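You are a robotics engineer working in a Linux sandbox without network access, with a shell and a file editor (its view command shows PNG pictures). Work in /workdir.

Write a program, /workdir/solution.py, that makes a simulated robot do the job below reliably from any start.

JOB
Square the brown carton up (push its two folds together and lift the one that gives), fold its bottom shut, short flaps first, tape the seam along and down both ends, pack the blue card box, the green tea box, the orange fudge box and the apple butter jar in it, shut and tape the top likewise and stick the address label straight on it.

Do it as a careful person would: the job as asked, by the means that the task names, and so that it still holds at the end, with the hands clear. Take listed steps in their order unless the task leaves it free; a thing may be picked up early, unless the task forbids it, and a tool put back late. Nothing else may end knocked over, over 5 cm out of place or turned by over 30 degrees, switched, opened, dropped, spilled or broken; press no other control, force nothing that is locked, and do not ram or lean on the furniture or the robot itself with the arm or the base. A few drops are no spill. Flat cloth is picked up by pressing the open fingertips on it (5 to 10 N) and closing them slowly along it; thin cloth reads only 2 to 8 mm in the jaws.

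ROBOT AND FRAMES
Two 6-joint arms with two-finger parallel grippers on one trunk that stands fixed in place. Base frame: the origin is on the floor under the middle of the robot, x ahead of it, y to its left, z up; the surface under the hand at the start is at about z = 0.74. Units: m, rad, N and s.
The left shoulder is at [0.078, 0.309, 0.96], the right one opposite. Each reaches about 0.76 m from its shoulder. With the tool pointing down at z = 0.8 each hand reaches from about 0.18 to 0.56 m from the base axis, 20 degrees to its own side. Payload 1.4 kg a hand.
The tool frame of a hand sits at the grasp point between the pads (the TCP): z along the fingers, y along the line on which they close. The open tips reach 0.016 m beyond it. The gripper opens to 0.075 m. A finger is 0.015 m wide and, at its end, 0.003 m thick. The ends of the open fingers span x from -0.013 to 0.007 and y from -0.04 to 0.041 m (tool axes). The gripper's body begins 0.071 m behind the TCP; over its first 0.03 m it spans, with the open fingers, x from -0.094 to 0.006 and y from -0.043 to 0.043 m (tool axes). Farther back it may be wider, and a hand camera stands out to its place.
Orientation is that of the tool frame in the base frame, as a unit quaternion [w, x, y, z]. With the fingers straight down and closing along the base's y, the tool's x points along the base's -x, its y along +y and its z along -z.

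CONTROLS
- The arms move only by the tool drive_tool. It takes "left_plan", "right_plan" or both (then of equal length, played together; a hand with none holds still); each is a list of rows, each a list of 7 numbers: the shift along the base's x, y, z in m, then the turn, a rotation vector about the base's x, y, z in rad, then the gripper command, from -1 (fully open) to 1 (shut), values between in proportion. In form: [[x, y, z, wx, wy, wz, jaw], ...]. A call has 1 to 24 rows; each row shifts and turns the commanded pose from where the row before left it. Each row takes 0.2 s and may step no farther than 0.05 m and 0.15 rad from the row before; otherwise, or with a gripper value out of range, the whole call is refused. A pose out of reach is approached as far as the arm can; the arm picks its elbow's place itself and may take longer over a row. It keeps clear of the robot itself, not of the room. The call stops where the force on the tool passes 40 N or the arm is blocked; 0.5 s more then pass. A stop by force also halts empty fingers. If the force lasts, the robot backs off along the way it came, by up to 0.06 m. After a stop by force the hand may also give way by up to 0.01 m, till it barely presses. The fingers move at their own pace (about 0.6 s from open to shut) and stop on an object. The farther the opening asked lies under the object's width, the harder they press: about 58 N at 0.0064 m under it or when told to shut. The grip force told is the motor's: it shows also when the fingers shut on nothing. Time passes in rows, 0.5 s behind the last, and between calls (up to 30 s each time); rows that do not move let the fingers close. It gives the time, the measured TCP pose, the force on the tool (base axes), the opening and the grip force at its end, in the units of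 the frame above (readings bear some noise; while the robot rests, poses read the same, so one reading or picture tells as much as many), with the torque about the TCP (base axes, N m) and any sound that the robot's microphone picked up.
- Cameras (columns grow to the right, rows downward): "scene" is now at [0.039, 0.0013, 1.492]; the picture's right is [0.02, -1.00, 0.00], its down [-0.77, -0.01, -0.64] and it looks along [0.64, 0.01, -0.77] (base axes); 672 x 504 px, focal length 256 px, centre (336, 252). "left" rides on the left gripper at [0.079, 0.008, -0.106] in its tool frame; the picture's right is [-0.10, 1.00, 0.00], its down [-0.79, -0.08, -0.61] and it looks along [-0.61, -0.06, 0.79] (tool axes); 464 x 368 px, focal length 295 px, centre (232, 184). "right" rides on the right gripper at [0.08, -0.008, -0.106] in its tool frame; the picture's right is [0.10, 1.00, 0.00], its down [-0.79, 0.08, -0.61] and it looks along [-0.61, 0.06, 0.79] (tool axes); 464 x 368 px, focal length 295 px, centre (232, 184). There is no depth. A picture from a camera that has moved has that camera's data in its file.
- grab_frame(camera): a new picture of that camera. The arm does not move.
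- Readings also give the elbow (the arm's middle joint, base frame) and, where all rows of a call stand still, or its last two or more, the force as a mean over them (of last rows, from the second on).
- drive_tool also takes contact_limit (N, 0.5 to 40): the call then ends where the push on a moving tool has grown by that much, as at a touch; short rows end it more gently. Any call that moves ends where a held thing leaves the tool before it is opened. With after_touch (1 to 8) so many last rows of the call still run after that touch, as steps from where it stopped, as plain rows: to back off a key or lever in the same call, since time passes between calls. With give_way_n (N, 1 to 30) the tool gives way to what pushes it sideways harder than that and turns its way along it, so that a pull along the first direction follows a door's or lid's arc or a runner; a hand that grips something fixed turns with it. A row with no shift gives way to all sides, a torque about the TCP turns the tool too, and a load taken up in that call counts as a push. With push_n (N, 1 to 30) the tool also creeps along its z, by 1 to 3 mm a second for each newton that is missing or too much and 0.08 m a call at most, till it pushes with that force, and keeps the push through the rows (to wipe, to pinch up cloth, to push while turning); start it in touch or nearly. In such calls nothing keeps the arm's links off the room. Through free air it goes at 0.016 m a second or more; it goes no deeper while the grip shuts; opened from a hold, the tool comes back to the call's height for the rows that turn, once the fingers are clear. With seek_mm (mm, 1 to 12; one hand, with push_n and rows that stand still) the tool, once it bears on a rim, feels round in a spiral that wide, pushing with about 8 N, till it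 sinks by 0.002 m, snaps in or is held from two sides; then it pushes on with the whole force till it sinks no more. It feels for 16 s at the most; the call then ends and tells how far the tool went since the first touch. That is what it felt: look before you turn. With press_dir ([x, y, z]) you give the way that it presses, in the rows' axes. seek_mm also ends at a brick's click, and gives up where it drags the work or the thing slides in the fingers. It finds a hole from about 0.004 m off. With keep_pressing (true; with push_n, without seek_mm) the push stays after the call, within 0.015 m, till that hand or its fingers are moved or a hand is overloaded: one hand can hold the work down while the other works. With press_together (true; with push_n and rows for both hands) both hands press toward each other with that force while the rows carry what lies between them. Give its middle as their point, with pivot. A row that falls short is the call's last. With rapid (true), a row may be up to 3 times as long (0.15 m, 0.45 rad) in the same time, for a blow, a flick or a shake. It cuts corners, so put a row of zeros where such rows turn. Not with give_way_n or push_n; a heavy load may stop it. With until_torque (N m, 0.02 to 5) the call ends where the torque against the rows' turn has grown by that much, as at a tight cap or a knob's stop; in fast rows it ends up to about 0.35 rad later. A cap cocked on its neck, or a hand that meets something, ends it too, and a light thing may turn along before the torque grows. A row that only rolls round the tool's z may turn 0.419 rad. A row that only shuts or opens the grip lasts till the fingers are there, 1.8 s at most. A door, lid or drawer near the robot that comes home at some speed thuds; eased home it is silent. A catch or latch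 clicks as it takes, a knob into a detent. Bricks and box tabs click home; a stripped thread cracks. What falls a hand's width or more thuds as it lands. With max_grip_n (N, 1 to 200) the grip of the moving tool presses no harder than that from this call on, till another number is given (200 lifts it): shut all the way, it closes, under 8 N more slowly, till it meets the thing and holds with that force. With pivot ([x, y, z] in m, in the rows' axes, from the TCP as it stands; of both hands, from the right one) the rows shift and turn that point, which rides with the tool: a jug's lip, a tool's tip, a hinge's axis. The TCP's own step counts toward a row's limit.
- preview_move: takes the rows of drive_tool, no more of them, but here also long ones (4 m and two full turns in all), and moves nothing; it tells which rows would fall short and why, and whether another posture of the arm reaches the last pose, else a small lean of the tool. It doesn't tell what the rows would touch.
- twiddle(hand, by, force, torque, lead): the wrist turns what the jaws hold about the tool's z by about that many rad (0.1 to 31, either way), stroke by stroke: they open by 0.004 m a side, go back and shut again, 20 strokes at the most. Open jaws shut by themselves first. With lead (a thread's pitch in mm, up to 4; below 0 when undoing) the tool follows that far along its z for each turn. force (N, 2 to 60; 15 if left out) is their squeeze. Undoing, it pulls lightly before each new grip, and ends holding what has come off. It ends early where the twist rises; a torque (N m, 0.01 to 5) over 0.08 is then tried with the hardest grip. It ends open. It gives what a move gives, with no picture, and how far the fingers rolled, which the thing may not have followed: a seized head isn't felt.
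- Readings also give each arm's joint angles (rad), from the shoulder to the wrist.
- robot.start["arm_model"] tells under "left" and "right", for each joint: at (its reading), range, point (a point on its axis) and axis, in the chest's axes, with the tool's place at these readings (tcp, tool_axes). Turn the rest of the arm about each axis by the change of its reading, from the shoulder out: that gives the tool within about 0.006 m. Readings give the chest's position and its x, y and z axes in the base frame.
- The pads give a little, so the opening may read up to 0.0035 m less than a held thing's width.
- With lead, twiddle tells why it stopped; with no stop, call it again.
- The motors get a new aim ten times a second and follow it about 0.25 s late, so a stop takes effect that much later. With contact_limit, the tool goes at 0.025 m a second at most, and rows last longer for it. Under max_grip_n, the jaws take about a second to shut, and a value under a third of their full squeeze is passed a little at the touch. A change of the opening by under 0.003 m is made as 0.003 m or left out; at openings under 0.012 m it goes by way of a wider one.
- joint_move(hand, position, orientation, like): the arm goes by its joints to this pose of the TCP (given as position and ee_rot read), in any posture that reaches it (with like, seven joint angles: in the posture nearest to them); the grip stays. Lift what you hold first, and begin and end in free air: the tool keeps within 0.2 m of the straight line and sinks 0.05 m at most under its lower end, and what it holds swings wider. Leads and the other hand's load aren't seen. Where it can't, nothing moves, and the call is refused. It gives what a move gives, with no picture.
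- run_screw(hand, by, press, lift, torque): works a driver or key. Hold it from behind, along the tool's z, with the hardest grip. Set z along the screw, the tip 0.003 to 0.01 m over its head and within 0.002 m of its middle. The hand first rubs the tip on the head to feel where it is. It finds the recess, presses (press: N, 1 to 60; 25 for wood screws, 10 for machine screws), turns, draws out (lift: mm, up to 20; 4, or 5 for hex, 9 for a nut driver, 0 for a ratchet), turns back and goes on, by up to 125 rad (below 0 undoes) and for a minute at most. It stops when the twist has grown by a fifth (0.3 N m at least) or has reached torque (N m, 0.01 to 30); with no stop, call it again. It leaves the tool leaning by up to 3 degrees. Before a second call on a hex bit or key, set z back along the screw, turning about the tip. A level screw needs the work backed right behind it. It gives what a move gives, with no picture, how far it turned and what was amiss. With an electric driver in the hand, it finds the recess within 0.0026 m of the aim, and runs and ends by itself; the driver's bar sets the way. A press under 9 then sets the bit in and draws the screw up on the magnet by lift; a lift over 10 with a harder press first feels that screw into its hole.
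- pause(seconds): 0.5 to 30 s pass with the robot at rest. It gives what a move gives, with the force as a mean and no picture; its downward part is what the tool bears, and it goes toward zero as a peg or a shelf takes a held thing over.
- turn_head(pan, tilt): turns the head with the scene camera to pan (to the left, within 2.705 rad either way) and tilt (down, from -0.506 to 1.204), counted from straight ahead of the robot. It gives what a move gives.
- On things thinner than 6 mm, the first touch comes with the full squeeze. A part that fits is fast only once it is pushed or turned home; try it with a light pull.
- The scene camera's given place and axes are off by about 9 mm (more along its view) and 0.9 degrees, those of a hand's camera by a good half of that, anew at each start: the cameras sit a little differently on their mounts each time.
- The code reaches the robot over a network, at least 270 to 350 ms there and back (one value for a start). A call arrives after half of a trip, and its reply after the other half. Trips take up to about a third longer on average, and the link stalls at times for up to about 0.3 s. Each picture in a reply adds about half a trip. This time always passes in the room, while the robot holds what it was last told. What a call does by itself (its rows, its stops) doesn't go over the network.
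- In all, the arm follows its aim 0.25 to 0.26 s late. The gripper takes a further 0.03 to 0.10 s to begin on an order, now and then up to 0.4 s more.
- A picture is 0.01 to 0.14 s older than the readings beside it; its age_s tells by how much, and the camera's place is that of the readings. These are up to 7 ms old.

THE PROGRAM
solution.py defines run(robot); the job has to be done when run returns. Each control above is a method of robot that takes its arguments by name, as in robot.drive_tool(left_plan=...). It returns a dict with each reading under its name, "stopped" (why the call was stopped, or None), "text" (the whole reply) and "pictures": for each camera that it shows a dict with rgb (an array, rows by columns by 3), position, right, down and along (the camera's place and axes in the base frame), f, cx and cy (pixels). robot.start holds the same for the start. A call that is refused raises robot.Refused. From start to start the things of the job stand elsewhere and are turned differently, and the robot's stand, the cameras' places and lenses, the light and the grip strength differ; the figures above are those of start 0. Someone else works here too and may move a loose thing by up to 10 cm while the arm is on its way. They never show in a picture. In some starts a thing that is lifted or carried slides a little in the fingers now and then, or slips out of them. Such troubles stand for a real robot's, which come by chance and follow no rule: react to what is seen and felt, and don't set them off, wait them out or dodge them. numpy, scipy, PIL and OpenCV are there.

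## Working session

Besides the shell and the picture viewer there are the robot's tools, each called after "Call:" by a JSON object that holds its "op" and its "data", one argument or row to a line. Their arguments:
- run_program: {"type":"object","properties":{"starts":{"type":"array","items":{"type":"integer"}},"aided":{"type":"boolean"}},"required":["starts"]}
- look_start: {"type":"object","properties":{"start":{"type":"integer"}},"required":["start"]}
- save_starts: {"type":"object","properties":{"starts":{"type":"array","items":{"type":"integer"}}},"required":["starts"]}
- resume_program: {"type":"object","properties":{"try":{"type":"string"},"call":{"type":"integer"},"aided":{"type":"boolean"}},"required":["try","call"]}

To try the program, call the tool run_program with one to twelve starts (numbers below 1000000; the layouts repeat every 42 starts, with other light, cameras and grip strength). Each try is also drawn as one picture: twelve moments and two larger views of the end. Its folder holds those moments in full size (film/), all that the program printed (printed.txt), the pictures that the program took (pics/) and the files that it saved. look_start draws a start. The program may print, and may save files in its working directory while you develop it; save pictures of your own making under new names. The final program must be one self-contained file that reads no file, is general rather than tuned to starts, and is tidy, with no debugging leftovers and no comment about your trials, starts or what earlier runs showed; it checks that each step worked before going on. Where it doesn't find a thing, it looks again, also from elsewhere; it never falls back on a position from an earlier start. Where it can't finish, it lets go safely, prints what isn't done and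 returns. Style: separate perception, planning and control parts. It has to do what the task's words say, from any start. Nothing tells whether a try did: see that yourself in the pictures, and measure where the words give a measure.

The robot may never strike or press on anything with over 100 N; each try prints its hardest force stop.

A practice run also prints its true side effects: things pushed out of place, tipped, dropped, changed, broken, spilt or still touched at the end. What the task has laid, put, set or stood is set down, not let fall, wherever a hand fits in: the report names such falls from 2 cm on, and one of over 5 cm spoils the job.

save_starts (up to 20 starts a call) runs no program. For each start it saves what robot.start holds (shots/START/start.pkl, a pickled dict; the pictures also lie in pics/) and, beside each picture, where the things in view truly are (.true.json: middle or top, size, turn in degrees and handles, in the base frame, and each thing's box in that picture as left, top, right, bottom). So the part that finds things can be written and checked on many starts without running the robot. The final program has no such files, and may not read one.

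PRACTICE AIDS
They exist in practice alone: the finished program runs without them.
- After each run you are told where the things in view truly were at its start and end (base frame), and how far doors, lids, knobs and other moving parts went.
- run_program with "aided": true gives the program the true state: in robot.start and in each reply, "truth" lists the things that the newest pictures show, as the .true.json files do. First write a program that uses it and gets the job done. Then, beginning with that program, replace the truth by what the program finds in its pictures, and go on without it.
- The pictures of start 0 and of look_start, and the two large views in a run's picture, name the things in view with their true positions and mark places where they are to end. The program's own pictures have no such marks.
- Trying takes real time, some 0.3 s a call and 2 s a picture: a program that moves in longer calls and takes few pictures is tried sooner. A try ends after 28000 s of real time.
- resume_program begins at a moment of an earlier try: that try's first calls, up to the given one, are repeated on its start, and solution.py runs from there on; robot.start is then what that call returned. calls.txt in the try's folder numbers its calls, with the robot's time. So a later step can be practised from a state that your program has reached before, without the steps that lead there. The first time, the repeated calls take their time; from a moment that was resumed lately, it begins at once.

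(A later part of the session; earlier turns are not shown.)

```bash
cd /workdir && cat src/70_control.py src/75_eye.py src/hook.py e_job.py dv.py
```

```text
# ======================================================================================
# Control
# ======================================================================================

class Driver:
    """Moves the arms along paths. A push is made by aiming beyond the place with the soft joints."""

    def __init__(self, robot):
        self.robot = robot
        self.reading = dict(robot.start)
        self.heard = set()
        self.aim, self.key, self.bias, self.give = {}, {}, {}, {}
        self.load = dict.fromkeys(ARMS)         # weight and its centre in the tool frame
        for arm in ARMS:
            self.restart(arm, self.gap(arm))

    def joints(self, arm):
        return np.array(self.reading[f'{arm.name}_joint angles'])[[0, 1, 3, 4, 5, 6]]

    def pose(self, arm):
        return Frame(*arm.chain(self.joints(arm))[:2])

    def read_pose(self, arm):
        """The pose as the robot reckons it, in which its rows count."""
        w, x, y, z = self.reading[f'{arm.name}_ee_rot']
        return Frame(V(*self.reading[f'{arm.name}_position']), Rotation.from_quat([x, y, z, w]).as_matrix())

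    def gap(self, arm):
        return self.reading[f'{arm.name}_finger_gap']

    def is_parked(self, arm):
        return np.abs(self.joints(arm) - Arm.PARKED).max() < 0.15

    def where(self, arm, spot=TIP):
        return self.pose(arm).place(spot)

    def here(self, arm):
        """The hand's measured pose as a path of one key."""
        key, pose = self.key[arm], self.pose(arm)
        return replace(key, points=pose.place(key.spot), turns=pose.axes, pushes=NIL)

    def error(self, arm):
        """From where the hand's spot is to where it should be."""
        key = self.key[arm]
        return key.points[0] - self.where(arm, key.spot)

    def restart(self, arm, gap, held=None):
        pose = self.pose(arm)
        self.aim[arm] = self.read_pose(arm)
        self.key[arm] = Path(arm, pose.place(TIP), pose.axes, gap, held=held)
        self.bias[arm] = self.give[arm] = NIL

    def call(self, name, **arguments):
        try:
            reply = getattr(self.robot, name)(**arguments)
        except self.robot.Refused as refusal:
            raise Setback(f'{name} was refused: {refusal}') from None
        self.reading.update(reply)
        self.heard.update((reply.get('heard') or '').split(', '))
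        return reply

    def pause(self, seconds):
        self.call('pause', seconds=seconds)

    def command(self, paths, **options):
        """Send the keys of the paths, which are close together, as rows."""
        courses = {}
        for path in paths:
            arm = path.arm
            joints = replace(path, pushes=path.pushes + self.bias[arm]).aims()[0]
            if self.load[arm]:
                weight, centre = self.load[arm]
                joints = joints + weight * arm.jacobian(path.joints()[0], centre)[..., 2] / Arm.STIFFNESS
            tcp, turns = arm.ideal(joints.clip(Arm.LOW + (0.02, 0.02, 0.4, 0.02, 0.1, 0.02), Arm.HIGH - 0.02))[:2]
            courses[arm] = (Path(arm, self.aim[arm].origin, self.aim[arm].axes, path.gaps[0], spot=NIL)
                            + Path(arm, tcp, turns, path.gaps, spot=NIL))
        counts = np.max([course.steps(0.048) for course in courses.values()], 0)
        courses = {arm: course[:1] + course.divided(counts) for arm, course in courses.items()}
        for first in range(0, counts.sum(), 24):
            plans = {}
            for arm, course in courses.items():
                part = course[first:first + 25]
                plans[f'{arm.name}_plan'] = np.c_[np.diff(part.points, axis=0),
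                                                  turn_between(part.turns[:-1], part.turns[1:]),
                                                  np.clip(1 - 2 * part.gaps[1:] / OPEN, -1, 1)].tolist()
            reply = self.call('drive_tool', **plans, **options)
            for arm, course in courses.items():
                last = min(first + 24, len(course) - 1)
                self.aim[arm] = Frame(course.points[last], course.turns[last])
            if reply['stopped'] or 'out of reach' in reply['text']:
                for arm in ARMS if reply['stopped'] else courses:
                    self.restart(arm, self.key[arm].gaps[0], self.key[arm].held)
                raise Setback(reply['stopped'] or 'an arm fell short')
        for path in paths:
            self.key[path.arm] = path[-1:].shifted(-self.give[path.arm])

    def follow(self, *paths, step=0.02, every=200, steer=(), press=(), guard=None, until=None):
        """Go along the paths together, looking at the readings after every so many rows.

        Arms in steer are brought back to their paths. Arms in press are steered across their push
        and go along it as far as it takes to keep it up. A lag over guard is a setback, and the
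        sound named in until ends the move.
        """
        courses = [self.key[path.arm] + path for path in paths]
        if any(course[1:].joints()[1].min() < -0.02 for course in courses):
            raise Setback('the move is out of reach')
        counts = np.max([course.steps(step) for course in courses], 0)
        courses = [course.divided(counts) for course in courses]
        for first in range(0, counts.sum(), every):
            for course in courses:
                self.swing_bias(course.arm, course.pushes[first])
            self.command([course[first:first + every].shifted(self.give[course.arm]) for course in courses])
            for path in paths:
                if guard and length(self.error(path.arm)) > guard:
                    raise Setback(f'the {path.arm.name} hand met something')
                if path.arm in steer or path.arm in press:
                    self.correct(path.arm, path.arm in press)
            if until in self.heard:
                break

    def swing_bias(self, arm, push):
        """What a push has lacked turns along with it."""
        before = self.key[arm].pushes[0]
        if min(length(before), length(push)) > 1 and before @ push > 0:
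            self.bias[arm] = turn_of(np.cross(before, push) / length(before) / length(push)) @ self.bias[arm]

    def correct(self, arm, pressing=False):
        key, error = self.key[arm], self.error(arm)
        directions = np.eye(3)
        self.give[arm] = NIL
        if pressing and length(key.pushes[0]) > 1:
            normal, *across = np.linalg.svd(key.pushes)[2]
            directions = np.array(across)
            self.bias[arm] = self.bias[arm] - normal * (self.bias[arm] @ normal)
            self.give[arm] = -normal * np.clip(error @ normal, -0.025, 0.025)
        jacobian = arm.jacobian(self.joints(arm), key.spot) @ directions.T
        softness = jacobian.T @ (jacobian / Arm.STIFFNESS[:, None])
        bias = self.bias[arm] + 0.6 * np.linalg.solve(softness, directions @ error) @ directions
        self.bias[arm] = bias * min(1, (4 if pressing else 7) / max(length(bias), 1e-9))

    def felt(self, arm):
        """How far off its path a pressing hand has met the surface; it goes on from there."""
        give, self.give[arm] = self.give[arm], NIL
        self.key[arm] = self.key[arm].shifted(give)
        return give

    def settle(self, *arms, within=0.0015, tries=5):
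        """Work off what friction leaves between free hands and their places."""
        for _ in range(tries):
            off = [arm for arm in arms if length(self.error(arm)) > within]
            if not off:
                break
            for arm in off:
                self.correct(arm)
            self.command([self.key[arm] for arm in off])

    def relax(self, *arms):
        """Stop pushing and stay where the hands are."""
        for arm in arms:
            self.bias[arm] = self.give[arm] = NIL
            self.key[arm] = replace(self.here(arm), pushes=self.key[arm].pushes)
        self.follow(*[self.here(arm) for arm in arms])

    def unload(self, arm):
        self.load[arm], self.key[arm] = None, replace(self.key[arm], held=None)

    def grip(self, arm, gap, force=200):
        """Move the fingers alone and tell the opening that they come to."""
        self.key[arm] = replace(self.key[arm], gaps=gap)
        jaw = float(np.clip(1 - 2 * gap / OPEN, -1, 1))
        self.call('drive_tool', **{f'{arm.name}_plan': [[0] * 6 + [jaw]]}, max_grip_n=force)
        return self.gap(arm)

    def travel(self, path, room):
        """Go through free air to the first key of a path."""
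        arm, goal = path.arm, replace(path[:1], pushes=NIL)
        room = room.beside(self.here(other(arm)))
        gap = max(goal.gaps[0], self.gap(arm)) if goal.held is None else self.gap(arm)
        postures = [self.joints(arm), *room.route(arm, self.joints(arm), goal.joints()[0][0], gap, goal.held)]
        stride = 0.11 if goal.held is None else 0.07
        joints = np.concatenate([[*np.linspace(a, b, int(np.abs(b - a).max() / stride) + 2)[1:], b]
                                 for a, b in zip(postures, postures[1:])])
        tcp, turns = arm.chain(joints)[:2]
        self.bias[arm] = self.give[arm] = NIL
        self.command([replace(goal, points=tcp + turns @ goal.spot, turns=turns)])
        pose, aim = self.read_pose(arm), self.aim[arm]
        off, skew = pose.origin - aim.origin, turn_between(aim.axes, pose.axes)
        if goal.held is None and length(off) < 0.04:
            share = 0.9 if length(off) > 0.008 or length(skew) > 0.06 else 0.3
            self.aim[arm] = Frame(aim.origin + share * off, turn_of(share * skew) @ aim.axes)


class Eye:
    """Takes the pictures and keeps the scene up to date."""

    HEAD = ((0, 1.05), (-0.4, 0.95), (0.4, 0.95))

    def __init__(self, driver):
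        self.driver = driver
        self.calibration = Calibration()
        self.scene = self.head = self.latest = None

    def picture(self, camera):
        return self.driver.call('grab_frame', camera=camera)['pictures'][camera]

    def view(self, head=HEAD[0]):
        """A new view by the scene camera, in which the robot counts as not seen."""
        if head != self.head:
            self.driver.call('turn_head', pan=head[0], tilt=head[1])
            self.head = head
        picture = self.picture('scene')
        self.mount = Camera.of(picture)
        view = self.latest = View(self.calibration.camera(self.mount), picture['rgb'])
        view.hidden |= view.mask([PLATFORM.corners()], 2)
        for arm in ARMS:
            view.hide(*arm.balls(self.driver.joints(arm), self.driver.gap(arm)))
        return view

    def hand_view(self, arm):
        picture = self.picture(arm.name)
        camera, read, true = Camera.of(picture), self.driver.read_pose(arm), self.driver.pose(arm)
        view = View(replace(camera, origin=true.place(read.local(camera.origin)),
                            axes=true.axes @ read.axes.T @ camera.axes), picture['rgb'])
        centres, radii = arm.balls(self.driver.joints(arm), self.driver.gap(arm))
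        view.hide(centres[:len(HAND) - 5], radii[:len(HAND) - 5] - 0.004)
        return view

    def find(self, name, finder, view):
        """What the finder finds in the given view or, failing that, in new ones."""
        for head in (None, *self.HEAD):
            if thing := finder(self.view(head) if head else view):
                return thing
        raise Setback(f'the {name} is not to be seen')

    def calibrate(self):
        """Show each fingertip to the scene camera in the postures that tell most."""
        driver, calibration, empty = self.driver, self.calibration, self.view()
        table = self.find('table', find_table, empty)
        leaflet = self.find('leaflet', lambda view: find_leaflet(view, table), empty)
        room = Room([table.frame.box((0, -0.7, 0), (0.7, 0.7, 0.075)), *leaflet.boxes()], [])
        empty.hidden |= ~empty.mask(table.hulls())
        for arm in ARMS:
            postures, seen = showing_postures(arm, empty, room.beside(driver.here(other(arm)))), 0
            while seen < 8 and len(postures):
                joints = postures[np.linalg.det(calibration.doubt(self.mount, arm, postures)).argmax()]
                postures = postures[length(postures - joints) > 0.4]
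                driver.travel(posture(arm, joints), room)
                view, sighting = self.view(), (self.mount, arm, driver.joints(arm))
                reach = int(3.5 * np.sqrt(calibration.doubt(*sighting).diagonal().max())) + 2
                if (pixel := find_fingertip(view, empty, driver.pose(arm), reach)) is not None:
                    calibration.add(pixel, *sighting)
                    seen += 1
            driver.travel(posture(arm, Arm.PARKED), room)

    def survey(self):
        view = self.view()
        table = self.find('table', find_table, view)
        leaflet = self.find('leaflet', lambda view: find_leaflet(view, table), view)
        scene = self.scene = Scene(table, leaflet, brown_print(view, leaflet))
        scene.feeder = self.thing(Feeder(0, 0, 0), view)
        scene.gun = self.thing(Gun(0, 0, 0), view)
        scene.goods = {good.name: self.thing(good, view) for good in GOODS}
        self.carton([Carton(0.45, -0.15, 0)], view=view)
        return scene

    def thing(self, thing, view=None):
        """Where a good, the feeder or the gun is now."""
        scene, carton = self.scene, self.scene.carton

        def finder(view):
            covered = view.mask(scene.leaflet.hulls() + ([carton.mouth()] if carton and carton.standing else []))
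            return find_thing(view, thing, lambda place: scene.table.inset(place) > 0 and not covered[view.pixels(place)])
        return self.find(thing.name, finder, view or self.view())

    def carton(self, shapes, view=None, **free):
        self.scene.carton = self.find('carton', lambda view: find_carton(view, self.scene, shapes, free),
                                      view or self.view())
        return self.scene.carton

    def confirm(self, thing, arm=None):
        """Make sure, with the hands at it, that a thing has not been moved; by a hand's camera if one is named."""
        if has_moved(self.hand_view(arm), self.scene, thing, 0.018) if arm else has_moved(self.view(), self.scene, thing):
            raise Setback(f'the {thing.name} has been moved')

    def gun_grasp(self, before):
        """The right tool's frame in that of the gun that it holds."""
        gun = find_held_gun(self.view(), before, HeldGun(self.driver.pose(RIGHT), GUN_GRASP))
        if not gun:
            raise Setback('the tape gun is not to be seen in the hand')
        return gun.grasp


import pickle,base64,zlib,time,io,traceback
np.set_printoptions(precision=1,suppress=True,linewidth=200)
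CHECK=None; STOP=None; ORACLE=True; TRIES=1; TILT=''; PEEK=''; FINE=''; FIX=''
class Dev:
    def __init__(s,robot):
        s.robot=robot; s.start=robot.start; s.Refused=robot.Refused; s.n=CHECK[1] if CHECK else 0; s.log=[]; s.calls=[]; s.last=dict(robot.start); s.truth={}; s.note=''; s.checks={}; s.job=None
    def __getattr__(s,name):
        def f(**k):
            r=getattr(s.robot,name)(**k); s.n+=1; s.last.update(r)
            if 'out of reach' in r.get('text',''): print([l[:400] for l in r['text'].split('\n') if 'reach' in l])
            if r.get('truth'): s.truth={t['name']:t for t in r['truth']}
            s.calls.append((s.n,name,{a:b for a,b in r.items() if a not in('pictures','truth','text')},s.note))
            if name=='grab_frame':
                d={a:b for a,b in s.last.items() if a not in('pictures','arm_model','text')}; p=dict(r['pictures'][k['camera']])
                p['rgb']=cv2.imencode('.png',p['rgb'])[1]; d.update(pic=p,camera=k['camera'],n=s.n,note=s.note)
                if s.job: d['state']=dumps(dict(scene=s.job.eye.scene,unknowns=s.job.eye.calibration.unknowns,errors=[a.errors for a in ARMS],key=s.job.driver.key))
                s.log.append(d)
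            return r
        return f
    def save(s):
        pickle.dump(s.log,open('log.pkl','wb')); pickle.dump(s.calls,open('calls.pkl','wb')); pickle.dump(s.checks,open('checks.pkl','wb'))
def dumps(obj):
    class P(pickle.Pickler):
        def persistent_id(s,o):
            if isinstance(o,Arm): return o.name.upper()
            if isinstance(o,Dev): return 'ROBOT'
            if isinstance(o,type) and globals().get(o.__name__) is o and o.__module__==Arm.__module__: return o.__name__
    f=io.BytesIO(); P(f).dump(obj); return zlib.compress(f.getvalue())
def loads(blob):
    class U(pickle.Unpickler):
        def persistent_load(s,k): return globals()[k]
    return U(io.BytesIO(zlib.decompress(blob))).load()
def true_carton(T,like):
    sides=['back','right','front','left'] if like.tail_shut else ['front','right','back','left']; lead,tail=('top','bottom') if like.tail_shut else ('bottom','top')
    now=lambda k:T.get('brown carton '+k,{}).get('now'); ch={}
    if now('left wall') is not None: sh=now('left wall')
    elif now('back wall') is not None: sh=180-now('back wall')
    elif now('right wall') is not None: sh=now('right wall')
    else: sh=like.shear if not like.tail_shut else 90
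    ch['shear']=180-sh if like.tail_shut else sh
    for k,s in zip(('near','right','far','left'),sides):
        if now(f'{s} {lead} flap') is not None: ch[k]=now(f'{s} {lead} flap')
    best=None
    for standing in(False,True):
        c=replace(like,standing=standing,**ch); o=replace(c,x=0,y=0,yaw=0); P=o.panels(); A=[];B=[]
        for i,s in enumerate(sides):
            hinge=P[4+i,:2].mean(0); wall=P[i]; ax=wall[3]-wall[0]; ax=ax/length(ax); top=wall[2:].mean(0)
            for k,p in((f'{s} {lead} flap',hinge),(f'{s} {tail} flap',top-ax*(.101-.004*(i%2))),(f'{s} wall',top-ax*.0505)):
                t=T.get('brown carton '+k)
                if t: A.append(p); B.append(t['pivot'] if 'flap' in k else t['centre'])
        w=P[sides.index('front')]; ax=(w[3]-w[0])/length(w[3]-w[0]); mid=w[2:].mean(0)-ax*.0505; u=(w[1]-w[0])/length(w[1]-w[0]); I=T.get('brown carton inside')
        if 'brown carton' in T: A.append(mid); B.append(T['brown carton']['centre'])
        if len(A)<4 and I:
            p=mid+.0817*np.cross(ax,u)+.045*ax*(-1 if like.tail_shut else 1); yaw=like.yaw+wrapped(I['yaw']+90-like.yaw,180)
            for k in(-.1,.1): A.append(p+V(0,k,0)); B.append(I['top']+Rz(yaw)@V(0,k,0))
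        elif len(A)==1:
            yaw=like.yaw+wrapped(T['brown carton']['yaw']+90-like.yaw,180); A=[mid+V(0,k,0) for k in(-.1,.1)]; B=[B[0]+Rz(yaw)@V(0,k,0) for k in(-.1,.1)]
        if len(A)<2: return None,9
        A,B=np.array(A),np.array(B); r=least_squares(lambda q:(Frame.level(*q,0).place(A)-B).ravel(),[like.x,like.y,like.yaw],x_scale=[1,1,300]); e=np.abs(r.fun).max()
        if best is None or e<best[1]: best=replace(c,x=r.x[0],y=r.x[1],yaw=r.x[2]),e
        if standing and len(A)>3:
            R=Rotation.align_vectors(B-B.mean(0),A-A.mean(0))[0].as_matrix(); foot=B.mean(0)+R@(V(-.083,0,TABLE_Z)-A.mean(0)); global TILT
            TILT='ypr %d,%d,%d'%tuple(Rotation.from_matrix(R).as_euler('ZYX',degrees=True))+' foot %d,%d,%d'%tuple((foot-TABLE_Z*UP)*1000)
    return best
def true_thing(T,like):
    if isinstance(like,Good) and like.name in T: t=T[like.name]; return replace(like,x=t['centre'][0],y=t['centre'][1],yaw=0 if like.round else t['yaw'])
    if isinstance(like,Gun) and 'red tape gun' in T: t=T['red tape gun']; c=V(*t['centre'])+Rz(t['yaw'])@V(.1405,-.0495,0); return Gun(c[0],c[1],t['yaw'])
    if isinstance(like,Feeder) and 'address label' in T: t=T['address label']; c=V(*t['centre'])+Rz(t['yaw']+90)@V(.026,0,0); return Feeder(c[0],c[1],t['yaw']+90)
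def brief(c): return '%.0f %.0f %.0f'%(c.x*1000,c.y*1000,c.yaw)+(' %s s%.0f [%.0f %.0f %.0f %.0f]'%('up' if c.standing else 'ly',c.shear,c.near,c.right,c.far,c.left) if isinstance(c,Carton) else '')
def diff(a,b): return 'none' if a is None else '%.0f,%.0f,%.0f'%((a.x-b.x)*1000,(a.y-b.y)*1000,wrapped(a.yaw-b.yaw,180))
import builtins
def print(*a,**k):
    s=' '.join(map(str,a)); open('log.txt','a').write(s+'\n')
    if PEEK or FINE or s[0] not in ' #': builtins.print(*(['@%d'%ROBOT.n] if s[0] not in ' #' else []),s[:700])
class DevEye(Eye):
    def thing(s,thing,view=None):
        try: seen=Eye.thing(s,thing,view)
        except Setback: seen=None
        t=true_thing(ROBOT.truth,thing)
        if t and (seen is None or seen.apart(t)>.006 or abs(wrapped(seen.yaw-t.yaw,180))>4 and not getattr(t,'round',0)): print(' ~',thing.name[:5],diff(seen,t))
        if seen is None and not(ORACLE and t): raise Setback('not seen')
        return t if ORACLE and t else seen
    def carton(s,shapes,view=None,**free):
        try: seen=Eye.carton(s,shapes,view,**free)
        except Setback: seen=None
        t,e=true_carton(ROBOT.truth,replace(shapes[0],shear=seen.shear) if seen and free else shapes[0])
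        if t: print(' C',brief(t),'res%.0f'%(e*1000) if e>.004 else '','~',diff(seen,t),'s%.0f'%seen.shear if seen and free else '')
        if seen is None and not(ORACLE and t): raise Setback('not seen')
        if ORACLE and t:
            like=seen if seen and seen.standing==t.standing else shapes[0]
            s.scene.carton=replace(like,x=t.x,y=t.y,yaw=t.yaw,standing=t.standing,shear=t.shear if free else like.shear)
        return s.scene.carton
    def confirm(s,thing,arm=None):
        try: Eye.confirm(s,thing,arm); moved=False
        except Setback: moved=True
        t,e=true_carton(ROBOT.truth,thing) if isinstance(thing,Carton) else (true_thing(ROBOT.truth,thing),0)
        if moved or t and t.apart(thing)>.006: print(' c',ROBOT.n,thing.name[:6],'MOVED' if moved else '',diff(t,thing),'res%.0f'%(e*1000) if e>.004 else '')
        if (moved if not(ORACLE and t) else t.apart(thing)>.014): raise Setback('moved')
    def gun_grasp(s,before):
        g=Eye.gun_grasp(s,before); print(' grasp',(g.origin-GUN_GRASP.origin)[0]*1000//1,np.degrees(turn_between(GUN_GRASP.axes,g.axes)[1])//1); return g
def peek(d,tag,arms):
    ROBOT.grab_frame(camera='scene'); S=ROBOT.job.scene; t,e=true_carton(ROBOT.truth,S.carton); W=S.carton.frame.axes
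    o=' '.join(a.name[0]+str(np.int32(np.round(W.T@d.error(a)*1000))).replace(' ',',').replace(',,',',').replace(',,',',').replace('[,','[') for a in arms)
    print('  ',ROBOT.n,tag,o,(brief(t) if e<.012 else TILT) if t else '','res%.0f'%(e*1000) if t and .012>e>.004 else '',*extra(d),*(d.heard-{''})); 
def extra(d):
    T=ROBOT.truth; S=ROBOT.job.scene; rim=S.carton.rim
    if d.load[RIGHT] and 'red tape gun' in T and d.key[RIGHT].spot[0]>.1:
        t=T['red tape gun']; G=d.pose(RIGHT).axes@GUN_GRASP.axes.T; v=V(*t['centre'])-t['handles'][0]; a=G@V(.0935,.017,0); G=turn_of(np.cross(a,v)/length(a)/length(v))@G
        c=true_carton(T,S.carton)[0]; rim=c.rim if c else rim; p=rim.local(V(*t['centre'])+G@V(.1405,-.0495,0))
        yield 'roller %d,%d,%d'%tuple(p*1000)+' off %d,%d,%d'%tuple(1000*rim.axes.T@(rim.place(p)-d.where(RIGHT,d.key[RIGHT].spot)))
    if ROBOT.note.startswith('pack'):
        t=T.get(ROBOT.note[9:])
        if t: yield 'good %d,%d,%d'%tuple(1000*S.carton.frame.local(V(*t['centre'])))+' y%d t%d'%(wrapped(t['yaw']-S.carton.yaw-90,180),t['tilt'])
    if ROBOT.note.startswith('stick') and 'address label' in T:
        t=T['address label']; yield 'label %d,%d,%d'%tuple(1000*rim.local(V(*t['centre'])))+' y%d t%d'%(wrapped(t['yaw']-S.carton.yaw,180),t['tilt'])
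def on(names): return any(ROBOT.note.startswith(k) for k in names.split(',') if k)
_follow,_command=Driver.follow,Driver.command
def follow(s,*paths,**k):
    import sys
    line=sys._getframe(1); s.inside=True
    try: _follow(s,*paths,**k)
    finally:
        s.inside=False
        if on(PEEK) and line.f_code.co_name!='relax': peek(s,([n for n,v in line.f_locals.items() if v is paths[0]]+['.'])[0],[p.arm for p in paths])
def command(s,paths,**k):
    _command(s,paths,**k)
    if on(FINE) and getattr(s,'inside',0): peek(s,'-',[p.arm for p in paths])
Driver.follow,Driver.command=follow,command
class DevJob(Job):
    def attempt(s,name,step):
        if s.skip and name!=s.skip: return True
        s.skip=None; ROBOT.note=name; s.eye.latest=None; s.driver.reading.pop('pictures',0); s.driver.reading.pop('truth',0); s.driver.reading.pop('arm_model',0)
        ROBOT.checks[name]=(ROBOT.n,dumps((s,[a.errors for a in ARMS])))
        if name==STOP: raise KeyboardInterrupt
        print('#',name,ROBOT.n,'%.0fs'%ROBOT.last['time']); s.TRIES=TRIES
        return Job.attempt(s,name,step)
    def recover(s):
        if TRIES>1: Job.recover(s)
def run(robot):
    global ROBOT
    ROBOT=Dev(robot)
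    if CHECK:
        job,errors=loads(base64.b64decode(CHECK[2])); job.skip=CHECK[0]
        for k,v in vars(DevJob(ROBOT)).items(): job.__dict__.setdefault(k,v)
        for k,v in vars(DevEye(job.driver)).items(): job.eye.__dict__.setdefault(k,v)
        job.driver.heard=set(); ROBOT.job=job
        for a,e in zip(ARMS,errors): a.errors=e
        exec(FIX)
    else:
        job=DevJob(ROBOT); job.skip=None; job.eye=DevEye(job.driver)
    ROBOT.job=job
    try: job.run()
    except KeyboardInterrupt: pass
    except Exception: print(traceback.format_exc()[-900:])
    ROBOT.save()
import pickle,glob,cv2,numpy as np
def logs(run,start='*'):
    for d in sorted(glob.glob(f'/workdir/runs/{run}_start{start}'),key=lambda d:int(d.split('start')[1])):
        try: L=pickle.load(open(d+'/log.pkl','rb'))
        except FileNotFoundError: continue
        for e in L: e['pic']['rgb']=cv2.imdecode(e['pic']['rgb'],1); e['T']={t['name']:t for t in e.get('truth') or []}
        yield int(d.split('start')[1]),L
def mont(ims,c,name='a'):
    ims=list(ims)
    while len(ims)%c: ims.append(ims[0]*0)
    cv2.imwrite(f'/workdir/v/{name}.png',np.vstack([np.hstack(ims[i:i+c]) for i in range(0,len(ims),c)])[...,::-1])
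def pose(e,a):
    from core import Frame,V,Rotation
    w,x,y,z=e[a.name+'_ee_rot']; return Frame(V(*e[a.name+'_position']),Rotation.from_quat([x,y,z,w]).as_matrix())
def joints(e,a): return np.array(e[a.name+'_joint angles'])[[0,1,3,4,5,6]]
np.set_printoptions(precision=1,suppress=True,linewidth=200)
def view_of(e):
    """the view and state that the program had at a logged picture"""
    import core as c
    c.ROBOT=None; S=c.loads(e['state']); cam=c.Camera.of(e['pic']); C=c.Calibration(); C.unknowns=S['unknowns']
    for a,x in zip(c.ARMS,S['errors']): a.errors=x
    if e['camera']=='scene':
        v=c.View(C.camera(cam),e['pic']['rgb']); v.hidden|=v.mask([c.PLATFORM.corners()],2)
        for a in c.ARMS: v.hide(*a.balls(joints(e,a),e[a.name+'_finger_gap']))
    else:
        a=c.LEFT if e['camera']=='left' else c.RIGHT; read=pose(e,a); true=c.Frame(*a.chain(joints(e,a))[:2])
        v=c.View(c.replace(cam,origin=true.place(read.local(cam.origin)),axes=true.axes@read.axes.T@cam.axes),e['pic']['rgb'])
        x,r=a.balls(joints(e,a),e[a.name+'_finger_gap']); v.hide(x[:len(c.HAND)-5],r[:len(c.HAND)-5]-.004)
    return v,S['scene']
def overlay(v,rgb,things,z=2,dim=True):
    im=cv2.resize(rgb,None,fx=z,fy=z,interpolation=cv2.INTER_CUBIC)
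    if dim: m=cv2.resize(np.uint8(v.hidden),None,fx=z,fy=z)>0; im[m]=im[m]//2+np.uint8([0,0,60])
    for t,col in things:
        for h in (t.hulls() if t else []): cv2.polylines(im,[cv2.convexHull(np.int32((v.project(h)+.5)*z*16-8))],True,col,1,cv2.LINE_AA,4)
    return im
def check(run,step):
    """the job as it stood at a checkpoint"""
    import core as c
    c.ROBOT=None; c.DevJob=type('DevJob',(c.Job,),{}); c.DevEye=type('DevEye',(c.Eye,),{})
    C=pickle.load(open(sorted(glob.glob('/workdir/runs/%s*'%run))[-1]+'/checks.pkl','rb')); k,=[k for k in C if k.startswith(step)]
    job,err=c.loads(C[k][1])
    for a,x in zip(c.ARMS,err): a.errors=x
    return job
```

```bash
cd /workdir && cat src/20_robot.py src/30_things.py
```

```text
# ======================================================================================
# Robot model
# ======================================================================================

DOWN = np.diag([-1.0, 1.0, -1.0])       # fingers down, closing along y, camera toward the robot
TIP = V(0, 0, 0.016)                    # fingertips in the tool frame
OPEN = 0.075
PLATFORM = BASE.box((-0.3, -0.45, 0.6), (0.16, 0.45, 0.893))
TRUNK = BASE.box((-0.1, -0.07, 0.8), (0.07, 0.07, 1.6))

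# Balls round one half of a hand: x, y, z, radius and the share of the opening added to y.
HALF_HAND = np.array(
    [(0, .001, .013, .004, .5), (-.002, .003, -.003, .007, .5), (-.004, .005, -.022, .01, .5),
     (-.005, .009, -.042, .012, .5), (-.028, .008, -.048, .012, .5), (-.006, .011, -.06, .013, .5),
     (-.035, .011, -.062, .012, .5), (-.062, .011, -.066, .01, .5)]
    + [ball for x in (-.009, -.044, -.079)
       for ball in ((x, .03, -.086, .017, 0), (x, .016, -.08, .012, .5))])
HAND = np.vstack([np.stack([HALF_HAND, HALF_HAND * (1, -1, 1, 1, -1)], 1).reshape(-1, 5),
                  [(-.044, 0, -.115, .032, 0), (-.044, 0, -.15, .032, 0), (.08, 0, -.11, .018, 0),
                   (.045, 0, -.115, .009, 0), (.015, 0, -.115, .009, 0)]])
# The ends of the shut fingers: back and front edge, half the thickness and z of some sections.
SECTIONS = [np.array([(x, y, z) for x in (back, front) for y in (-half, half)])
            for back, front, half, z in ((-.005, .005, .002, .016), (-.011, .006, .004, .006),
                                         (-.028, .006, .011, -.019), (-.058, .006, .02, -.045))]
SHUT_FINGERS = [np.vstack(pair) for pair in zip(SECTIONS, SECTIONS[1:])]
FINGER_BALLS = 8                        # the first balls of HAND cover the ends of the fingers


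class Arm:
    """Kinematics and bulk of one arm; every method also takes stacks of poses.

    Joints are told as the motors read them. The links stand otherwise, by their sag and by errors
    (of each joint's zero, then of the arm's place) that are found by calibration.
    """

    LOW = V(-2.583, -1.536, 0.035, -1.536, 0.035, -2.059)
    HIGH = V(3.019, 2.059, 3.054, 1.536, 3.107, 2.059)
    STIFFNESS = V(80, 80, 80, 10, 10, 10)
    FLEX = V(0, 0.0008, 0.0009, 0.007, 0.017, 0)
    UPPER, FORE, CRANK, LINK = 0.264, np.hypot(0.245, 0.06), np.arctan2(0.06, 0.245), 0.074
    WRIST_TO_TCP = V(0.0439, 0, 0.1663)
    RADII = V(0.032, 0.035, 0.04, 0.075, 0.05, 0.033, 0.036, 0.03, *[0.04] * 6)
    PARKED = V(-1.5, -0.4, 1.95, 0.9, np.pi / 2, 0)

    def __init__(self, name, side):
        self.name, self.side = name, side
        self.root = V(0.06, 0.3 * side, 0.96)
        self.errors = np.zeros(9)

    def sag(self, joints):
        _, lift, bend, nod, sway, _ = np.moveaxis(joints, -1, 0)
        pitch = lift + bend + nod - np.pi / 2
        at_nod = np.cos(pitch) * (1.09 + 0.62 * np.sin(sway))
        at_bend = at_nod + 4.9 * np.sin(lift + bend - self.CRANK)
        return self.FLEX * np.stack([0 * lift, at_bend + 8.4 * np.sin(lift), at_bend, at_nod,
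                                     0.62 * np.cos(sway) * np.sin(pitch), 0 * lift], -1)

    def chain(self, joints, errors=None):
        """TCP, tool axes, and a point on and the direction of each joint's axis."""
        errors = self.errors if errors is None else errors
        tcp, turn, points, axes = self.ideal(joints + errors[:6] + self.sag(joints))
        return tcp + errors[6:], turn, points + errors[6:], axes

    def ideal(self, joints):
        """The chain as the robot reckons it."""
        swing, lift, bend, nod, sway, roll = np.moveaxis(joints, -1, 0)[..., None]
        out = turned(Rz(np.degrees(-self.side * swing[..., 0])), V(1, 0, 0))
        across = np.cross(UP, out)
        shoulder = self.root + 0.02 * out
        elbow = shoulder + self.UPPER * (np.sin(lift) * out + np.cos(lift) * UP)
        fore = lift + bend - self.CRANK
        knuckle = elbow + self.FORE * (np.sin(fore) * out + np.cos(fore) * UP)
        pitch = lift + bend + nod - np.pi / 2
        link, top = np.cos(pitch) * out - np.sin(pitch) * UP, np.sin(pitch) * out + np.cos(pitch) * UP
        wrist = knuckle + self.LINK * link
        z = np.sin(sway) * link - self.side * np.cos(sway) * across
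        x = -np.cos(roll) * top - self.side * np.sin(roll) * np.cross(top, z)
        turn = np.stack([x, np.cross(z, x), z], -1)
        points = np.stack([self.root + 0 * out, shoulder, elbow, knuckle, wrist, wrist], -2)
        axes = np.stack([-self.side * UP + 0 * out, across, across, across,
                         self.side * top, -self.side * z], -2)
        return wrist + turn @ self.WRIST_TO_TCP, turn, points, axes

    def solve(self, tcp, turn):
        """Joint angles for a pose, and their margin from the limits (below 0: out of reach)."""
        wrist = tcp - turn @ self.WRIST_TO_TCP - self.root - self.errors[6:]
        swing = np.arctan2(wrist[..., 1], wrist[..., 0])
        out = vectors(np.cos(swing), np.sin(swing), 0)
        x, z = turn[..., 0], turn[..., 2]
        sway = np.arcsin(np.clip((z * np.cross(UP, out)).sum(-1), -1, 1))
        pitch = np.arctan2(-z[..., 2], (z * out).sum(-1))
        far = length(wrist[..., :2]) - 0.02 - self.LINK * np.cos(pitch)
        high = wrist[..., 2] + self.LINK * np.sin(pitch)
        span = np.hypot(far, high)
        cosine = (span ** 2 - self.UPPER ** 2 - self.FORE ** 2) / (2 * self.UPPER * self.FORE)
        bend = np.arccos(np.clip(cosine, -1, 1))
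        lift = np.arctan2(far, high) - np.arctan2(self.FORE * np.sin(bend),
                                                  self.UPPER + self.FORE * np.cos(bend))
        top = out * np.sin(pitch)[..., None] + UP * np.cos(pitch)[..., None]
        roll = np.arctan2((x * np.cross(top, z)).sum(-1), -(x * top).sum(-1))
        joints = np.stack([-self.side * swing, lift, bend + self.CRANK,
                           pitch - lift - bend - self.CRANK + np.pi / 2,
                           np.pi / 2 + self.side * sway, -self.side * roll], -1)
        joints = joints - self.errors[:6] - self.sag(joints)
        margin = np.minimum(joints - self.LOW, self.HIGH - joints).min(-1)
        margin = np.minimum(margin, (self.UPPER + self.FORE - 0.004 - span) * 10)
        return joints, np.minimum(margin, (length(wrist[..., :2]) - 0.08) * 5)

    def jacobian(self, joints, spot):
        """Shift of a spot on the tool for each joint (6 by 3)."""
        tcp, turn, points, axes = self.chain(joints)
        return np.cross(axes, (tcp + turn @ spot)[..., None, :] - points)

    def balls(self, joints, gap=0.0, held=None):
        """Centres and radii of balls round the hand, what it holds and the arm, in this order."""
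        tcp, turn, points, axes = self.chain(joints)
        carried = HAND[:, :4] + np.outer(HAND[:, 4], V(0, gap, 0, 0))
        if held is not None:
            carried = np.vstack([carried, np.c_[held, np.full(len(held), 0.004)]])
        _, shoulder, elbow, knuckle, wrist, _ = np.moveaxis(points, -2, 0)
        bow = np.cross(knuckle - elbow, axes[..., 2, :]) * 0.055 / self.FORE
        top = self.side * axes[..., 4, :]
        links = [wrist, (wrist + knuckle) / 2, knuckle, elbow, elbow + bow,
                 wrist + 0.04 * top, wrist + 0.07 * top, 0.75 * wrist + 0.25 * knuckle + 0.06 * top]
        links += [elbow + (knuckle - elbow) * t + bow * (1 - t) for t in (0.15, 0.35, 0.55, 0.75)]
        links += [shoulder + (elbow - shoulder) * t for t in (0.5, 0.75)]
        centres = tcp[..., None, :] + carried[:, :3] @ np.swapaxes(turn, -1, -2)
        return (np.concatenate([centres, np.stack(links, -2)], -2),
                np.r_[carried[:, 3], self.RADII])


LEFT, RIGHT = ARMS = Arm('left', 1), Arm('right', -1)


def other(arm):
    return RIGHT if arm is LEFT else LEFT


# ======================================================================================
# Things
# ======================================================================================

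def disc(radius, *heights):
    angles = np.arange(0, 360, 22.5)
    return np.vstack([vectors(radius * cosd(angles), radius * sind(angles), z) for z in heights])


@dataclass(frozen=True)
class Thing:
    """Something that stands on the table: boxes give its bulk, hulls its outline in a picture."""
    x: float
    y: float
    yaw: float

    @property
    def frame(self):
        return Frame.level(self.x, self.y, self.yaw)

    def boxes(self):
        raise NotImplementedError

    def hulls(self):
        return [box.corners() for box in self.boxes()]

    def holes(self):
        return []

    def points(self, spacing=0.04):
        return np.vstack([box.points(spacing) for box in self.boxes()])

    def apart(self, other):
        return np.hypot(self.x - other.x, self.y - other.y)

    def is_near(self, other, distance, angle):
        return self.apart(other) < distance and abs(self.yaw - other.yaw) < angle

    def toward(self, other, shares):
        """Frames on the way to the place of another."""
        return Frame.level(self.x + (other.x - self.x) * shares, self.y + (other.y - self.y) * shares,
                           self.yaw + (other.yaw - self.yaw) * shares)


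@dataclass(frozen=True)
class Table(Thing):
    """Its frame lies in the middle of the near edge."""
    DEPTH, WIDTH = 0.65, 1.2

    def boxes(self):
        return [self.frame.box((0, -self.WIDTH / 2, -0.03), (self.DEPTH, self.WIDTH / 2, 0))]

    def hulls(self):
        return [self.boxes()[0].corners()[1::2]]

    def inset(self, points):
        """How far points lie within the edges."""
        x, y, _ = np.moveaxis(self.frame.local(points), -1, 0)
        return np.min([x, self.DEPTH - x, self.WIDTH / 2 - np.abs(y)], 0)


@dataclass(frozen=True)
class Leaflet(Thing):
    """A board that leans away from the robot; its frame lies on its foot."""
    WIDTH, HEIGHT, LEAN = 0.42, 0.297, 28

    def boxes(self):
        return [self.frame.child(NIL, Ry(self.LEAN)).box((-0.004, -self.WIDTH / 2, 0),
                                                         (0.05, self.WIDTH / 2, self.HEIGHT))]

    def hulls(self):
        return [self.frame.child(NIL, Ry(self.LEAN)).box((0, -self.WIDTH / 2, 0),
                                                         (0, self.WIDTH / 2, self.HEIGHT)).corners()]


LABEL = V(0.114, 0.076, 0)


@dataclass(frozen=True)
class Feeder(Thing):
    """The label lies on top and juts out toward the frame's -x."""
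    name = 'label feeder'
    HEIGHT, LABEL_AT = 0.075, -0.026

    def boxes(self):
        return [self.frame.box((-0.056, -0.057, 0), (0.056, 0.057, self.HEIGHT)), self.label()]

    def label(self):
        return Box(self.frame.at(self.LABEL_AT, 0, self.HEIGHT), self.frame.axes, LABEL / 2)

    def hulls(self):
        return [self.boxes()[0].corners()]

    def holes(self):
        return [self.label().corners()]


@dataclass(frozen=True)
class Label(Thing):
    """The label on the shut carton, with its long side along the frame's y."""

    def boxes(self):
        return [Box(self.frame.at(0, 0, Carton.WALL + Carton.CARD), self.frame.axes, LABEL[[1, 0, 2]] / 2)]


@dataclass(frozen=True)
class Good(Thing):
    name: str
    size: tuple
    tint: tuple                         # log of red over green and of green over blue
    tolerance: tuple                    # spread in hue and least share of the tint's strength
    round: bool = False
    z: float = TABLE_Z

    @property
    def frame(self):
        return Frame.level(self.x, self.y, self.yaw, self.z)

    def boxes(self):
        long, wide, high = self.size
        return [self.frame.box((-long / 2, -wide / 2, 0), (long / 2, wide / 2, high))]

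    def turns(self, step):
        """Angles by which it is worth turning."""
        return V(0) if self.round else np.arange(-90, 91, step)

    def hulls(self):
        """Of the jar, only the lid."""
        long, _, high = self.size
        return [self.frame.place(disc(long / 2, high - 0.011, high))] if self.round else super().hulls()


GOODS = [Good(0, 0, 0, 'blue card box', (0.09, 0.058, 0.02), (-0.33, -0.55), (0.5, 0.3)),
         Good(0, 0, 0, 'green tea box', (0.1, 0.052, 0.038), (-0.42, 0.46), (0.5, 0.22)),
         Good(0, 0, 0, 'orange fudge box', (0.075, 0.048, 0.03), (0.62, 0.8), (0.4, 0.5)),
         Good(0, 0, 0, 'apple butter jar', (0.048, 0.048, 0.048), (0.17, 0.63), (0.27, 0.4), round=True)]


@dataclass(frozen=True)
class Gun(Thing):
    """The tape gun on its side; its frame lies under the roller, with x from handle to roller."""
    name = 'tape gun'
    ROLL = V(-0.117, 0.056, 0)
    HANDLE = 0.022                      # its width in the jaws
    MIDDLE = 0.029                      # height of the tape's and the handle's middle
    WEIGHT, CENTRE = 4.5, V(-0.155, 0.05, MIDDLE)

    def handle(self):
        return self.frame.box((-0.294, 0.02, 0.013), (-0.175, 0.045, 0.045))

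    def boxes(self):
        return [self.handle(), self.frame.box((-0.12, -0.013, 0), (0.013, 0.035, 0.056)),
                *[self.frame.child(self.ROLL, Rz(yaw)).box((-0.056, -0.03, 0), (0.056, 0.03, 0.058))
                  for yaw in (0, 60, 120)]]

    def hulls(self):
        """Only the red parts: handle and hub."""
        return [self.handle().corners(), self.frame.place(self.ROLL + disc(0.038, 0.056))]


@dataclass(frozen=True)
class HeldGun:
    """The gun in a hand, and how it has slid and tipped from the grasp that was meant."""
    hand: Frame
    meant: Frame
    slid: float = 0.0
    tipped: float = 0.0

    @property
    def grasp(self):
        """The tool's frame in the gun's."""
        return Frame(self.meant.origin - V(self.slid, 0, 0), Ry(-self.tipped) @ self.meant.axes)

    def hulls(self):
        """Handle, roll, plate, and the tape from the roll to the roller."""
        roller, roll = disc(0.013, 0.005, 0.053), Gun.ROLL + disc(0.056, 0.005, 0.053)
        plate = np.vstack([disc(0.013, 0), Gun.ROLL + disc(0.03, 0)])
        parts = Gun(0, 0, 0).handle().corners() - TABLE_Z * UP, roll, plate, np.vstack([roller, roll[3::16]])
        return [self.hand.place(self.grasp.local(part)) for part in parts]

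    def holes(self):
        return []


@dataclass(frozen=True)
class Carton(Thing):
    """The carton, lying on a long wall or standing on one end, with its frame on the table.

    The lead end faces the robot or is up. Flap angles count inward from straight on; those of the
    lead end are, as it stands, the near, right, far and left flap's.
    """
    standing: bool = False
    shear: float = 2.0                  # angle between the walls: 0 flat, 90 square
    near: float = 0.0
    right: float = 0.0
    far: float = 0.0
    left: float = 0.0
    tail_shut: bool = False

    name = 'carton'
    LONG, WIDE, WALL, FLAP, CARD = 0.2234, 0.1634, 0.101, 0.08, 0.0035

    @property
    def rim(self):
        """Frame in the middle of the upper flaps' hinges, as the carton stands."""
        return self.frame.child(V(0, 0, self.WALL + (0.002 if self.tail_shut else self.FLAP + 0.001)))

    def panels(self):
        """The four corners of each wall, then of each lead flap, then of each open tail flap."""
        slant = self.WIDE * V(sind(self.shear), -cosd(self.shear), 0)
        first = V(0, self.LONG / 2, 0) - (slant / 2 if self.standing else 0)
        ring = first + np.array([NIL, V(0, -self.LONG, 0), V(0, -self.LONG, 0) + slant, slant])
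        start, end = ring, np.roll(ring, -1, 0)
        inward = np.cross(UP, end - start) / length(end - start)[:, None]
        angles = V(self.near, self.right, self.far, self.left)[:, None]
        sunk = V(0, 0.004, 0, 0.004)[:, None] * UP
        reach = self.FLAP * (cosd(angles) * UP + sind(angles) * inward)

        def strip(low, high):
            return np.stack([start + low, end + low, end + high, start + high], 1)
        quads = [strip(-self.WALL * UP, NIL), strip(-sunk, reach - sunk)]
        if not self.tail_shut:
            quads.append(strip(-self.WALL * UP, sunk - (self.WALL + self.FLAP) * UP))
        if self.standing:
            return self.rim.place(np.concatenate(quads))
        return self.frame.child(V(-self.WALL / 2, 0, self.CARD), Ry(-90)).place(np.concatenate(quads))

    def mouth(self):
        """The outer corners of the lead flaps."""
        return self.panels()[4:8, 2:].reshape(-1, 3)

    def hulls(self):
        panels = self.panels()
        return [*panels, panels[:4, 0] if self.tail_shut else panels[8:, 2]]

    def boxes(self):
        boxes = []
        for a, b, _, d in self.panels():
            u, v = (b - a) / length(b - a), (d - a) / length(d - a)
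            boxes.append(Box((b + d) / 2, np.c_[u, v, np.cross(u, v)],
                             V(length(b - a), length(d - a), self.CARD) / 2))
        return boxes


@dataclass
class Scene:
    """What is known to be where."""
    table: Table
    leaflet: Leaflet
    brown_print: np.ndarray             # points of the leaflet that could be taken for the carton
    feeder: Feeder = None
    gun: Gun = None
    carton: Carton = None
    goods: dict = field(default_factory=dict)

    def things(self, *without):
        things = [self.leaflet, self.feeder, self.gun, self.carton, *self.goods.values()]
        return [thing for thing in things if thing and not any(thing is out for out in without)]

    def room(self, *without):
        return Room([box for thing in self.things(*without) for box in thing.boxes()], self.table.boxes())
```

```bash
cd /workdir && for s in 44 47 51 49 50 57 56 46; do echo "== $s"; cut -c1-150 runs/093_start$s/log.txt | tail -n +2 | head -42; done
```

```text
== 44
 ~ apple -7,-2,-10
 C 465 -143 -7 ly s2 [0 0 0 0]  ~ -4,2,0 
# make room 55 176s
# square the carton 72 237s
 C 465 -143 -7 ly s2 [0 0 0 0]  ~ -4,2,-0 
 C 502 -70 12 ly s20 [0 0 0 0]  ~ -3,0,0 s20
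Trying to square the carton: the carton is not square.
 C 502 -70 12 ly s20 [0 0 0 0]  ~ -3,0,0 s20
Trying to square the carton: the right hand has no room for the move.
 C 502 -70 12 ly s20 [0 0 0 0]  ~ -3,0,0 s20
Trying to square the carton: the right hand has no room for the move.
Not done: square the carton; stand it bottom up; fold the bottom shut; tape the bottom; lay it on its side; stand it upright; pack the blue card box; 
== 47
 ~ label -6,-2,-1
 ~ apple -7,-1,6
 C 441 -116 -17 ly s2 [0 0 0 0]  ~ -5,4,0 
# make room 52 161s
 c 56 tape g  -1,-7,0 
# square the carton 68 216s
 C 441 -116 -17 ly s2 [0 0 0 0]  ~ -5,4,0 
 c 73 carton  5,-4,-0 
 C 451 -131 -5 ly s2 [0 0 0 0]  ~ -6,3,-0 
 C 491 -64 9 ly s7 [0 0 0 0]  ~ -5,1,1 s7
Trying to square the carton: the carton is not square.
 C 491 -64 9 ly s7 [0 0 0 0]  ~ -5,1,1 s7
 C 453 -129 -7 ly s2 [0 0 0 0]  ~ -6,4,1 
 c 156 carton  6,-2,-0 
Trying to square the carton: stopped in row 9 (right hand): the arm was blocked (hand on something outside); the commanded pose is now the measured on
 C 512 -50 4 ly s2 [0 0 0 0]  ~ none 
Trying to square the carton: not seen.
Not done: square the carton; stand it bottom up; fold the bottom shut; tape the bottom; lay it on its side; stand it upright; pack the blue card box; 
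== 51
 ~ tape  7,14,4
 ~ apple -8,-1,-8
 C 386 -147 -14 ly s2 [0 0 0 0]  ~ -4,-0,-0 
# make room 52 144s
 ~ apple -8,-1,11
 c 75 apple   8,1,-11 
 ~ apple -6,-3,17
 ~ tape  8,14,5
 ~ tape  8,8,2
 c 107 tape g  -8,-8,-2 
 ~ tape  4,9,0
# square the carton 119 294s
 C 386 -147 -14 ly s2 [0 0 0 0]  ~ -4,1,0 
 C 426 -156 -5 ly s2 [0 0 0 0]  ~ -5,1,1 
 C 441 -159 -5 ly s-3 [0 0 0 0]  ~ -3,-3,2 s-3
Trying to square the carton: the carton is not square.
 C 441 -159 -5 ly s-3 [0 0 0 0]  ~ -3,-3,2 
 C 457 -165 -7 ly s-3 [0 0 0 0]  ~ -3,-4,1 s-3
Trying to square the carton: the carton is not square.
 C 457 -165 -7 ly s-3 [0 0 0 0]  ~ -3,-4,1 
 c 221 carton  3,5,-2 
 C 434 -149 -8 ly s2 [0 0 0 0]  ~ -4,-4,1 
 c 241 carton  3,5,-2 
 C 452 -142 -11 ly s91 [0 0 0 0]  ~ -3,7,0 s91
# stand it bottom up 273 677s
 C 452 -142 -11 ly s91 [0 0 0 0]  ~ -3,7,0 
Trying to stand it bottom up: the right hand has no reach for the move.
 C 452 -142 -11 ly s91 [0 0 0 0]  ~ -3,7,0 
Trying to stand it bottom up: the right hand has no reach for the move.
 C 452 -142 -11 ly s91 [0 0 0 0]  ~ -3,7,0 
Trying to stand it bottom up: the right hand has no reach for the move.
Not done: stand it bottom up; fold the bottom shut; tape the bottom; lay it on its side; stand it upright; pack the blue card box; pack the green tea 
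== 49
 C 326 -112 19 ly s2 [0 0 0 0]  ~ -4,0,-0 
# make room 52 156s
 c 75 tape g  -11,-10,-3 
# square the carton 88 252s
 C 327 -111 19 ly s2 [0 0 0 0]  ~ -5,0,-0 
 C 426 -133 0 ly s2 [0 0 0 0]  ~ -5,0,0 
 C 452 -117 3 ly s92 [0 0 0 0]  ~ -5,0,-0 s92
# stand it bottom up 150 398s
 C 452 -117 3 ly s92 [0 0 0 0]  ~ -5,0,-0 
Trying to stand it bottom up: the right hand has no reach for the move.
 C 452 -117 3 ly s92 [0 0 0 0]  ~ -5,0,-0 
Trying to stand it bottom up: the right hand has no reach for the move.
 C 452 -117 3 ly s92 [0 0 0 0]  ~ -5,0,-0 
Trying to stand it bottom up: the right hand has no reach for the move.
Not done: stand it bottom up; fold the bottom shut; tape the bottom; lay it on its side; stand it upright; pack the blue card box; pack the green tea 
== 50
 ~ label -7,-0,0
 ~ apple -8,-1,16
 C 380 -197 -6 ly s2 [0 0 0 0]  ~ -6,-2,1 
# make room 57 183s
 ~ apple -9,-1,17
 c 84 apple   9,1,-17 
 ~ apple -10,-4,12
 c 128 tape g  -6,-2,0 
 ~ tape  6,5,-2
# square the carton 140 382s
 C 379 -197 -6 ly s2 [0 0 0 0]  ~ -6,-2,1 
 c 145 carton  6,2,-1 
 C 418 -174 -6 ly s2 [0 0 0 0]  ~ -5,0,1 
["left hand out of reach, approached as far as the arm can: row 3 (row 3: the arm would meet the robot's body; short by 0.01 m and 0.035 rad)"]
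Trying to square the carton: an arm fell short.
 C 424 -174 -9 ly s2 [0 0 0 0]  ~ -6,1,0 
["left hand out of reach, approached as far as the arm can: row 4 (row 4: the arm would meet the robot's body; short by 0.015 m and 0.035 rad)"]
Trying to square the carton: an arm fell short.
 C 425 -173 -9 ly s2 [0 0 0 0]  ~ -5,0,-0 
Trying to square the carton: the left arm finds no free way.
["left hand out of reach, approached as far as the arm can: row 1 (row 1: the arm would meet the robot's body; short by 0.014 m and 0.035 rad)"]
Getting the left hand clear: an arm fell short.
Not done: square the carton; stand it bottom up; fold the bottom shut; tape the bottom; lay it on its side; stand it upright; pack the blue card box; 
== 57
 C 421 -168 -3 ly s2 [0 0 0 0]  ~ -3,0,1 
# make room 51 150s
 c 92 tape g  -9,-13,-1 
# square the carton 102 277s
 C 421 -168 -3 ly s2 [0 0 0 0]  ~ -4,-0,1 
Trying to square the carton: the left arm finds no free way.
 C 441 -156 2 ly s92 [0 0 0 0]  ~ -4,1,-0 s92
Trying to square the carton: the left arm finds no free way.
 C 441 -156 2 ly s92 [0 0 0 0]  ~ -4,1,-0 s92
Trying to square the carton: the left arm finds no free way.
Not done: square the carton; stand it bottom up; fold the bottom shut; tape the bottom; lay it on its side; stand it upright; pack the blue card box; 
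== 56
 ~ label -6,-2,-0
 ~ apple -9,-2,0
 C 345 -158 20 ly s2 [0 0 0 0]  ~ -6,-1,1 
# make room 51 157s
 c 77 tape g  -6,-9,-1 
# square the carton 89 257s
 C 345 -158 20 ly s2 [0 0 0 0]  ~ -6,-1,1 
 C 419 -155 -6 ly s2 [0 0 0 0]  ~ -6,0,0 
 C 442 -153 -7 ly s83 [0 2 0 0]  ~ -6,-3,-1 s83
# stand it bottom up 149 402s
 C 442 -153 -7 ly s83 [0 2 0 0]  ~ -6,-3,-1 
 c 154 carton  6,4,1 
 C 147 599 172 up s74 [-0 1 -9 9] res76 ~ none 
Trying to stand it bottom up: not seen.
 C 219 464 -29 ly s83 [0 0 0 0] res649 ~ none 
Trying to stand it bottom up: not seen.
 C 219 464 -29 ly s83 [0 0 0 0] res649 ~ none 
Trying to stand it bottom up: not seen.
Not done: stand it bottom up; fold the bottom shut; tape the bottom; lay it on its side; stand it upright; pack the blue card box; pack the green tea 
== 46
 C 471 -136 12 ly s2 [0 0 0 0]  ~ 3,-3,1 
# make room 51 146s
 c 92 tape g  -23,-1,-1 
# square the carton 104 276s
 C 471 -136 12 ly s2 [0 0 0 0]  ~ 3,-3,1 
 C 441 -130 0 ly s2 [0 0 0 0]  ~ 3,-3,1 
 C 471 -128 -1 ly s92 [0 0 0 0]  ~ 3,-0,1 s92
# stand it bottom up 163 417s
 C 471 -128 -1 ly s92 [0 0 0 0]  ~ 3,-0,1 
 C 434 -129 33 up s87 [0 0 0 0]  ~ 4,-0,1 s87
# fold the bottom shut 185 468s
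 C 434 -129 33 up s87 [0 0 0 0]  ~ 4,-0,1 
 C 428 -136 37 up s90 [-0 39 1 7] res5 ~ 4,-2,0 
 C 430 -139 39 up s88 [-0 94 1 112]  ~ 3,-0,1 
Trying to fold the bottom shut: the left hand met something.
Getting the left hand clear: the left arm finds no free way.
 C 144 633 176 up s89 [4 93 -4 68] res99 ~ none 
Trying to fold the bottom shut: not seen.
 C 25 348 47 ly s90 [0 90 0 90] res630 ~ none 
Trying to fold the bottom shut: not seen.
Not done: fold the bottom shut; tape the bottom; lay it on its side; stand it upright; pack the blue card box; pack the green tea box; pack the orange
```

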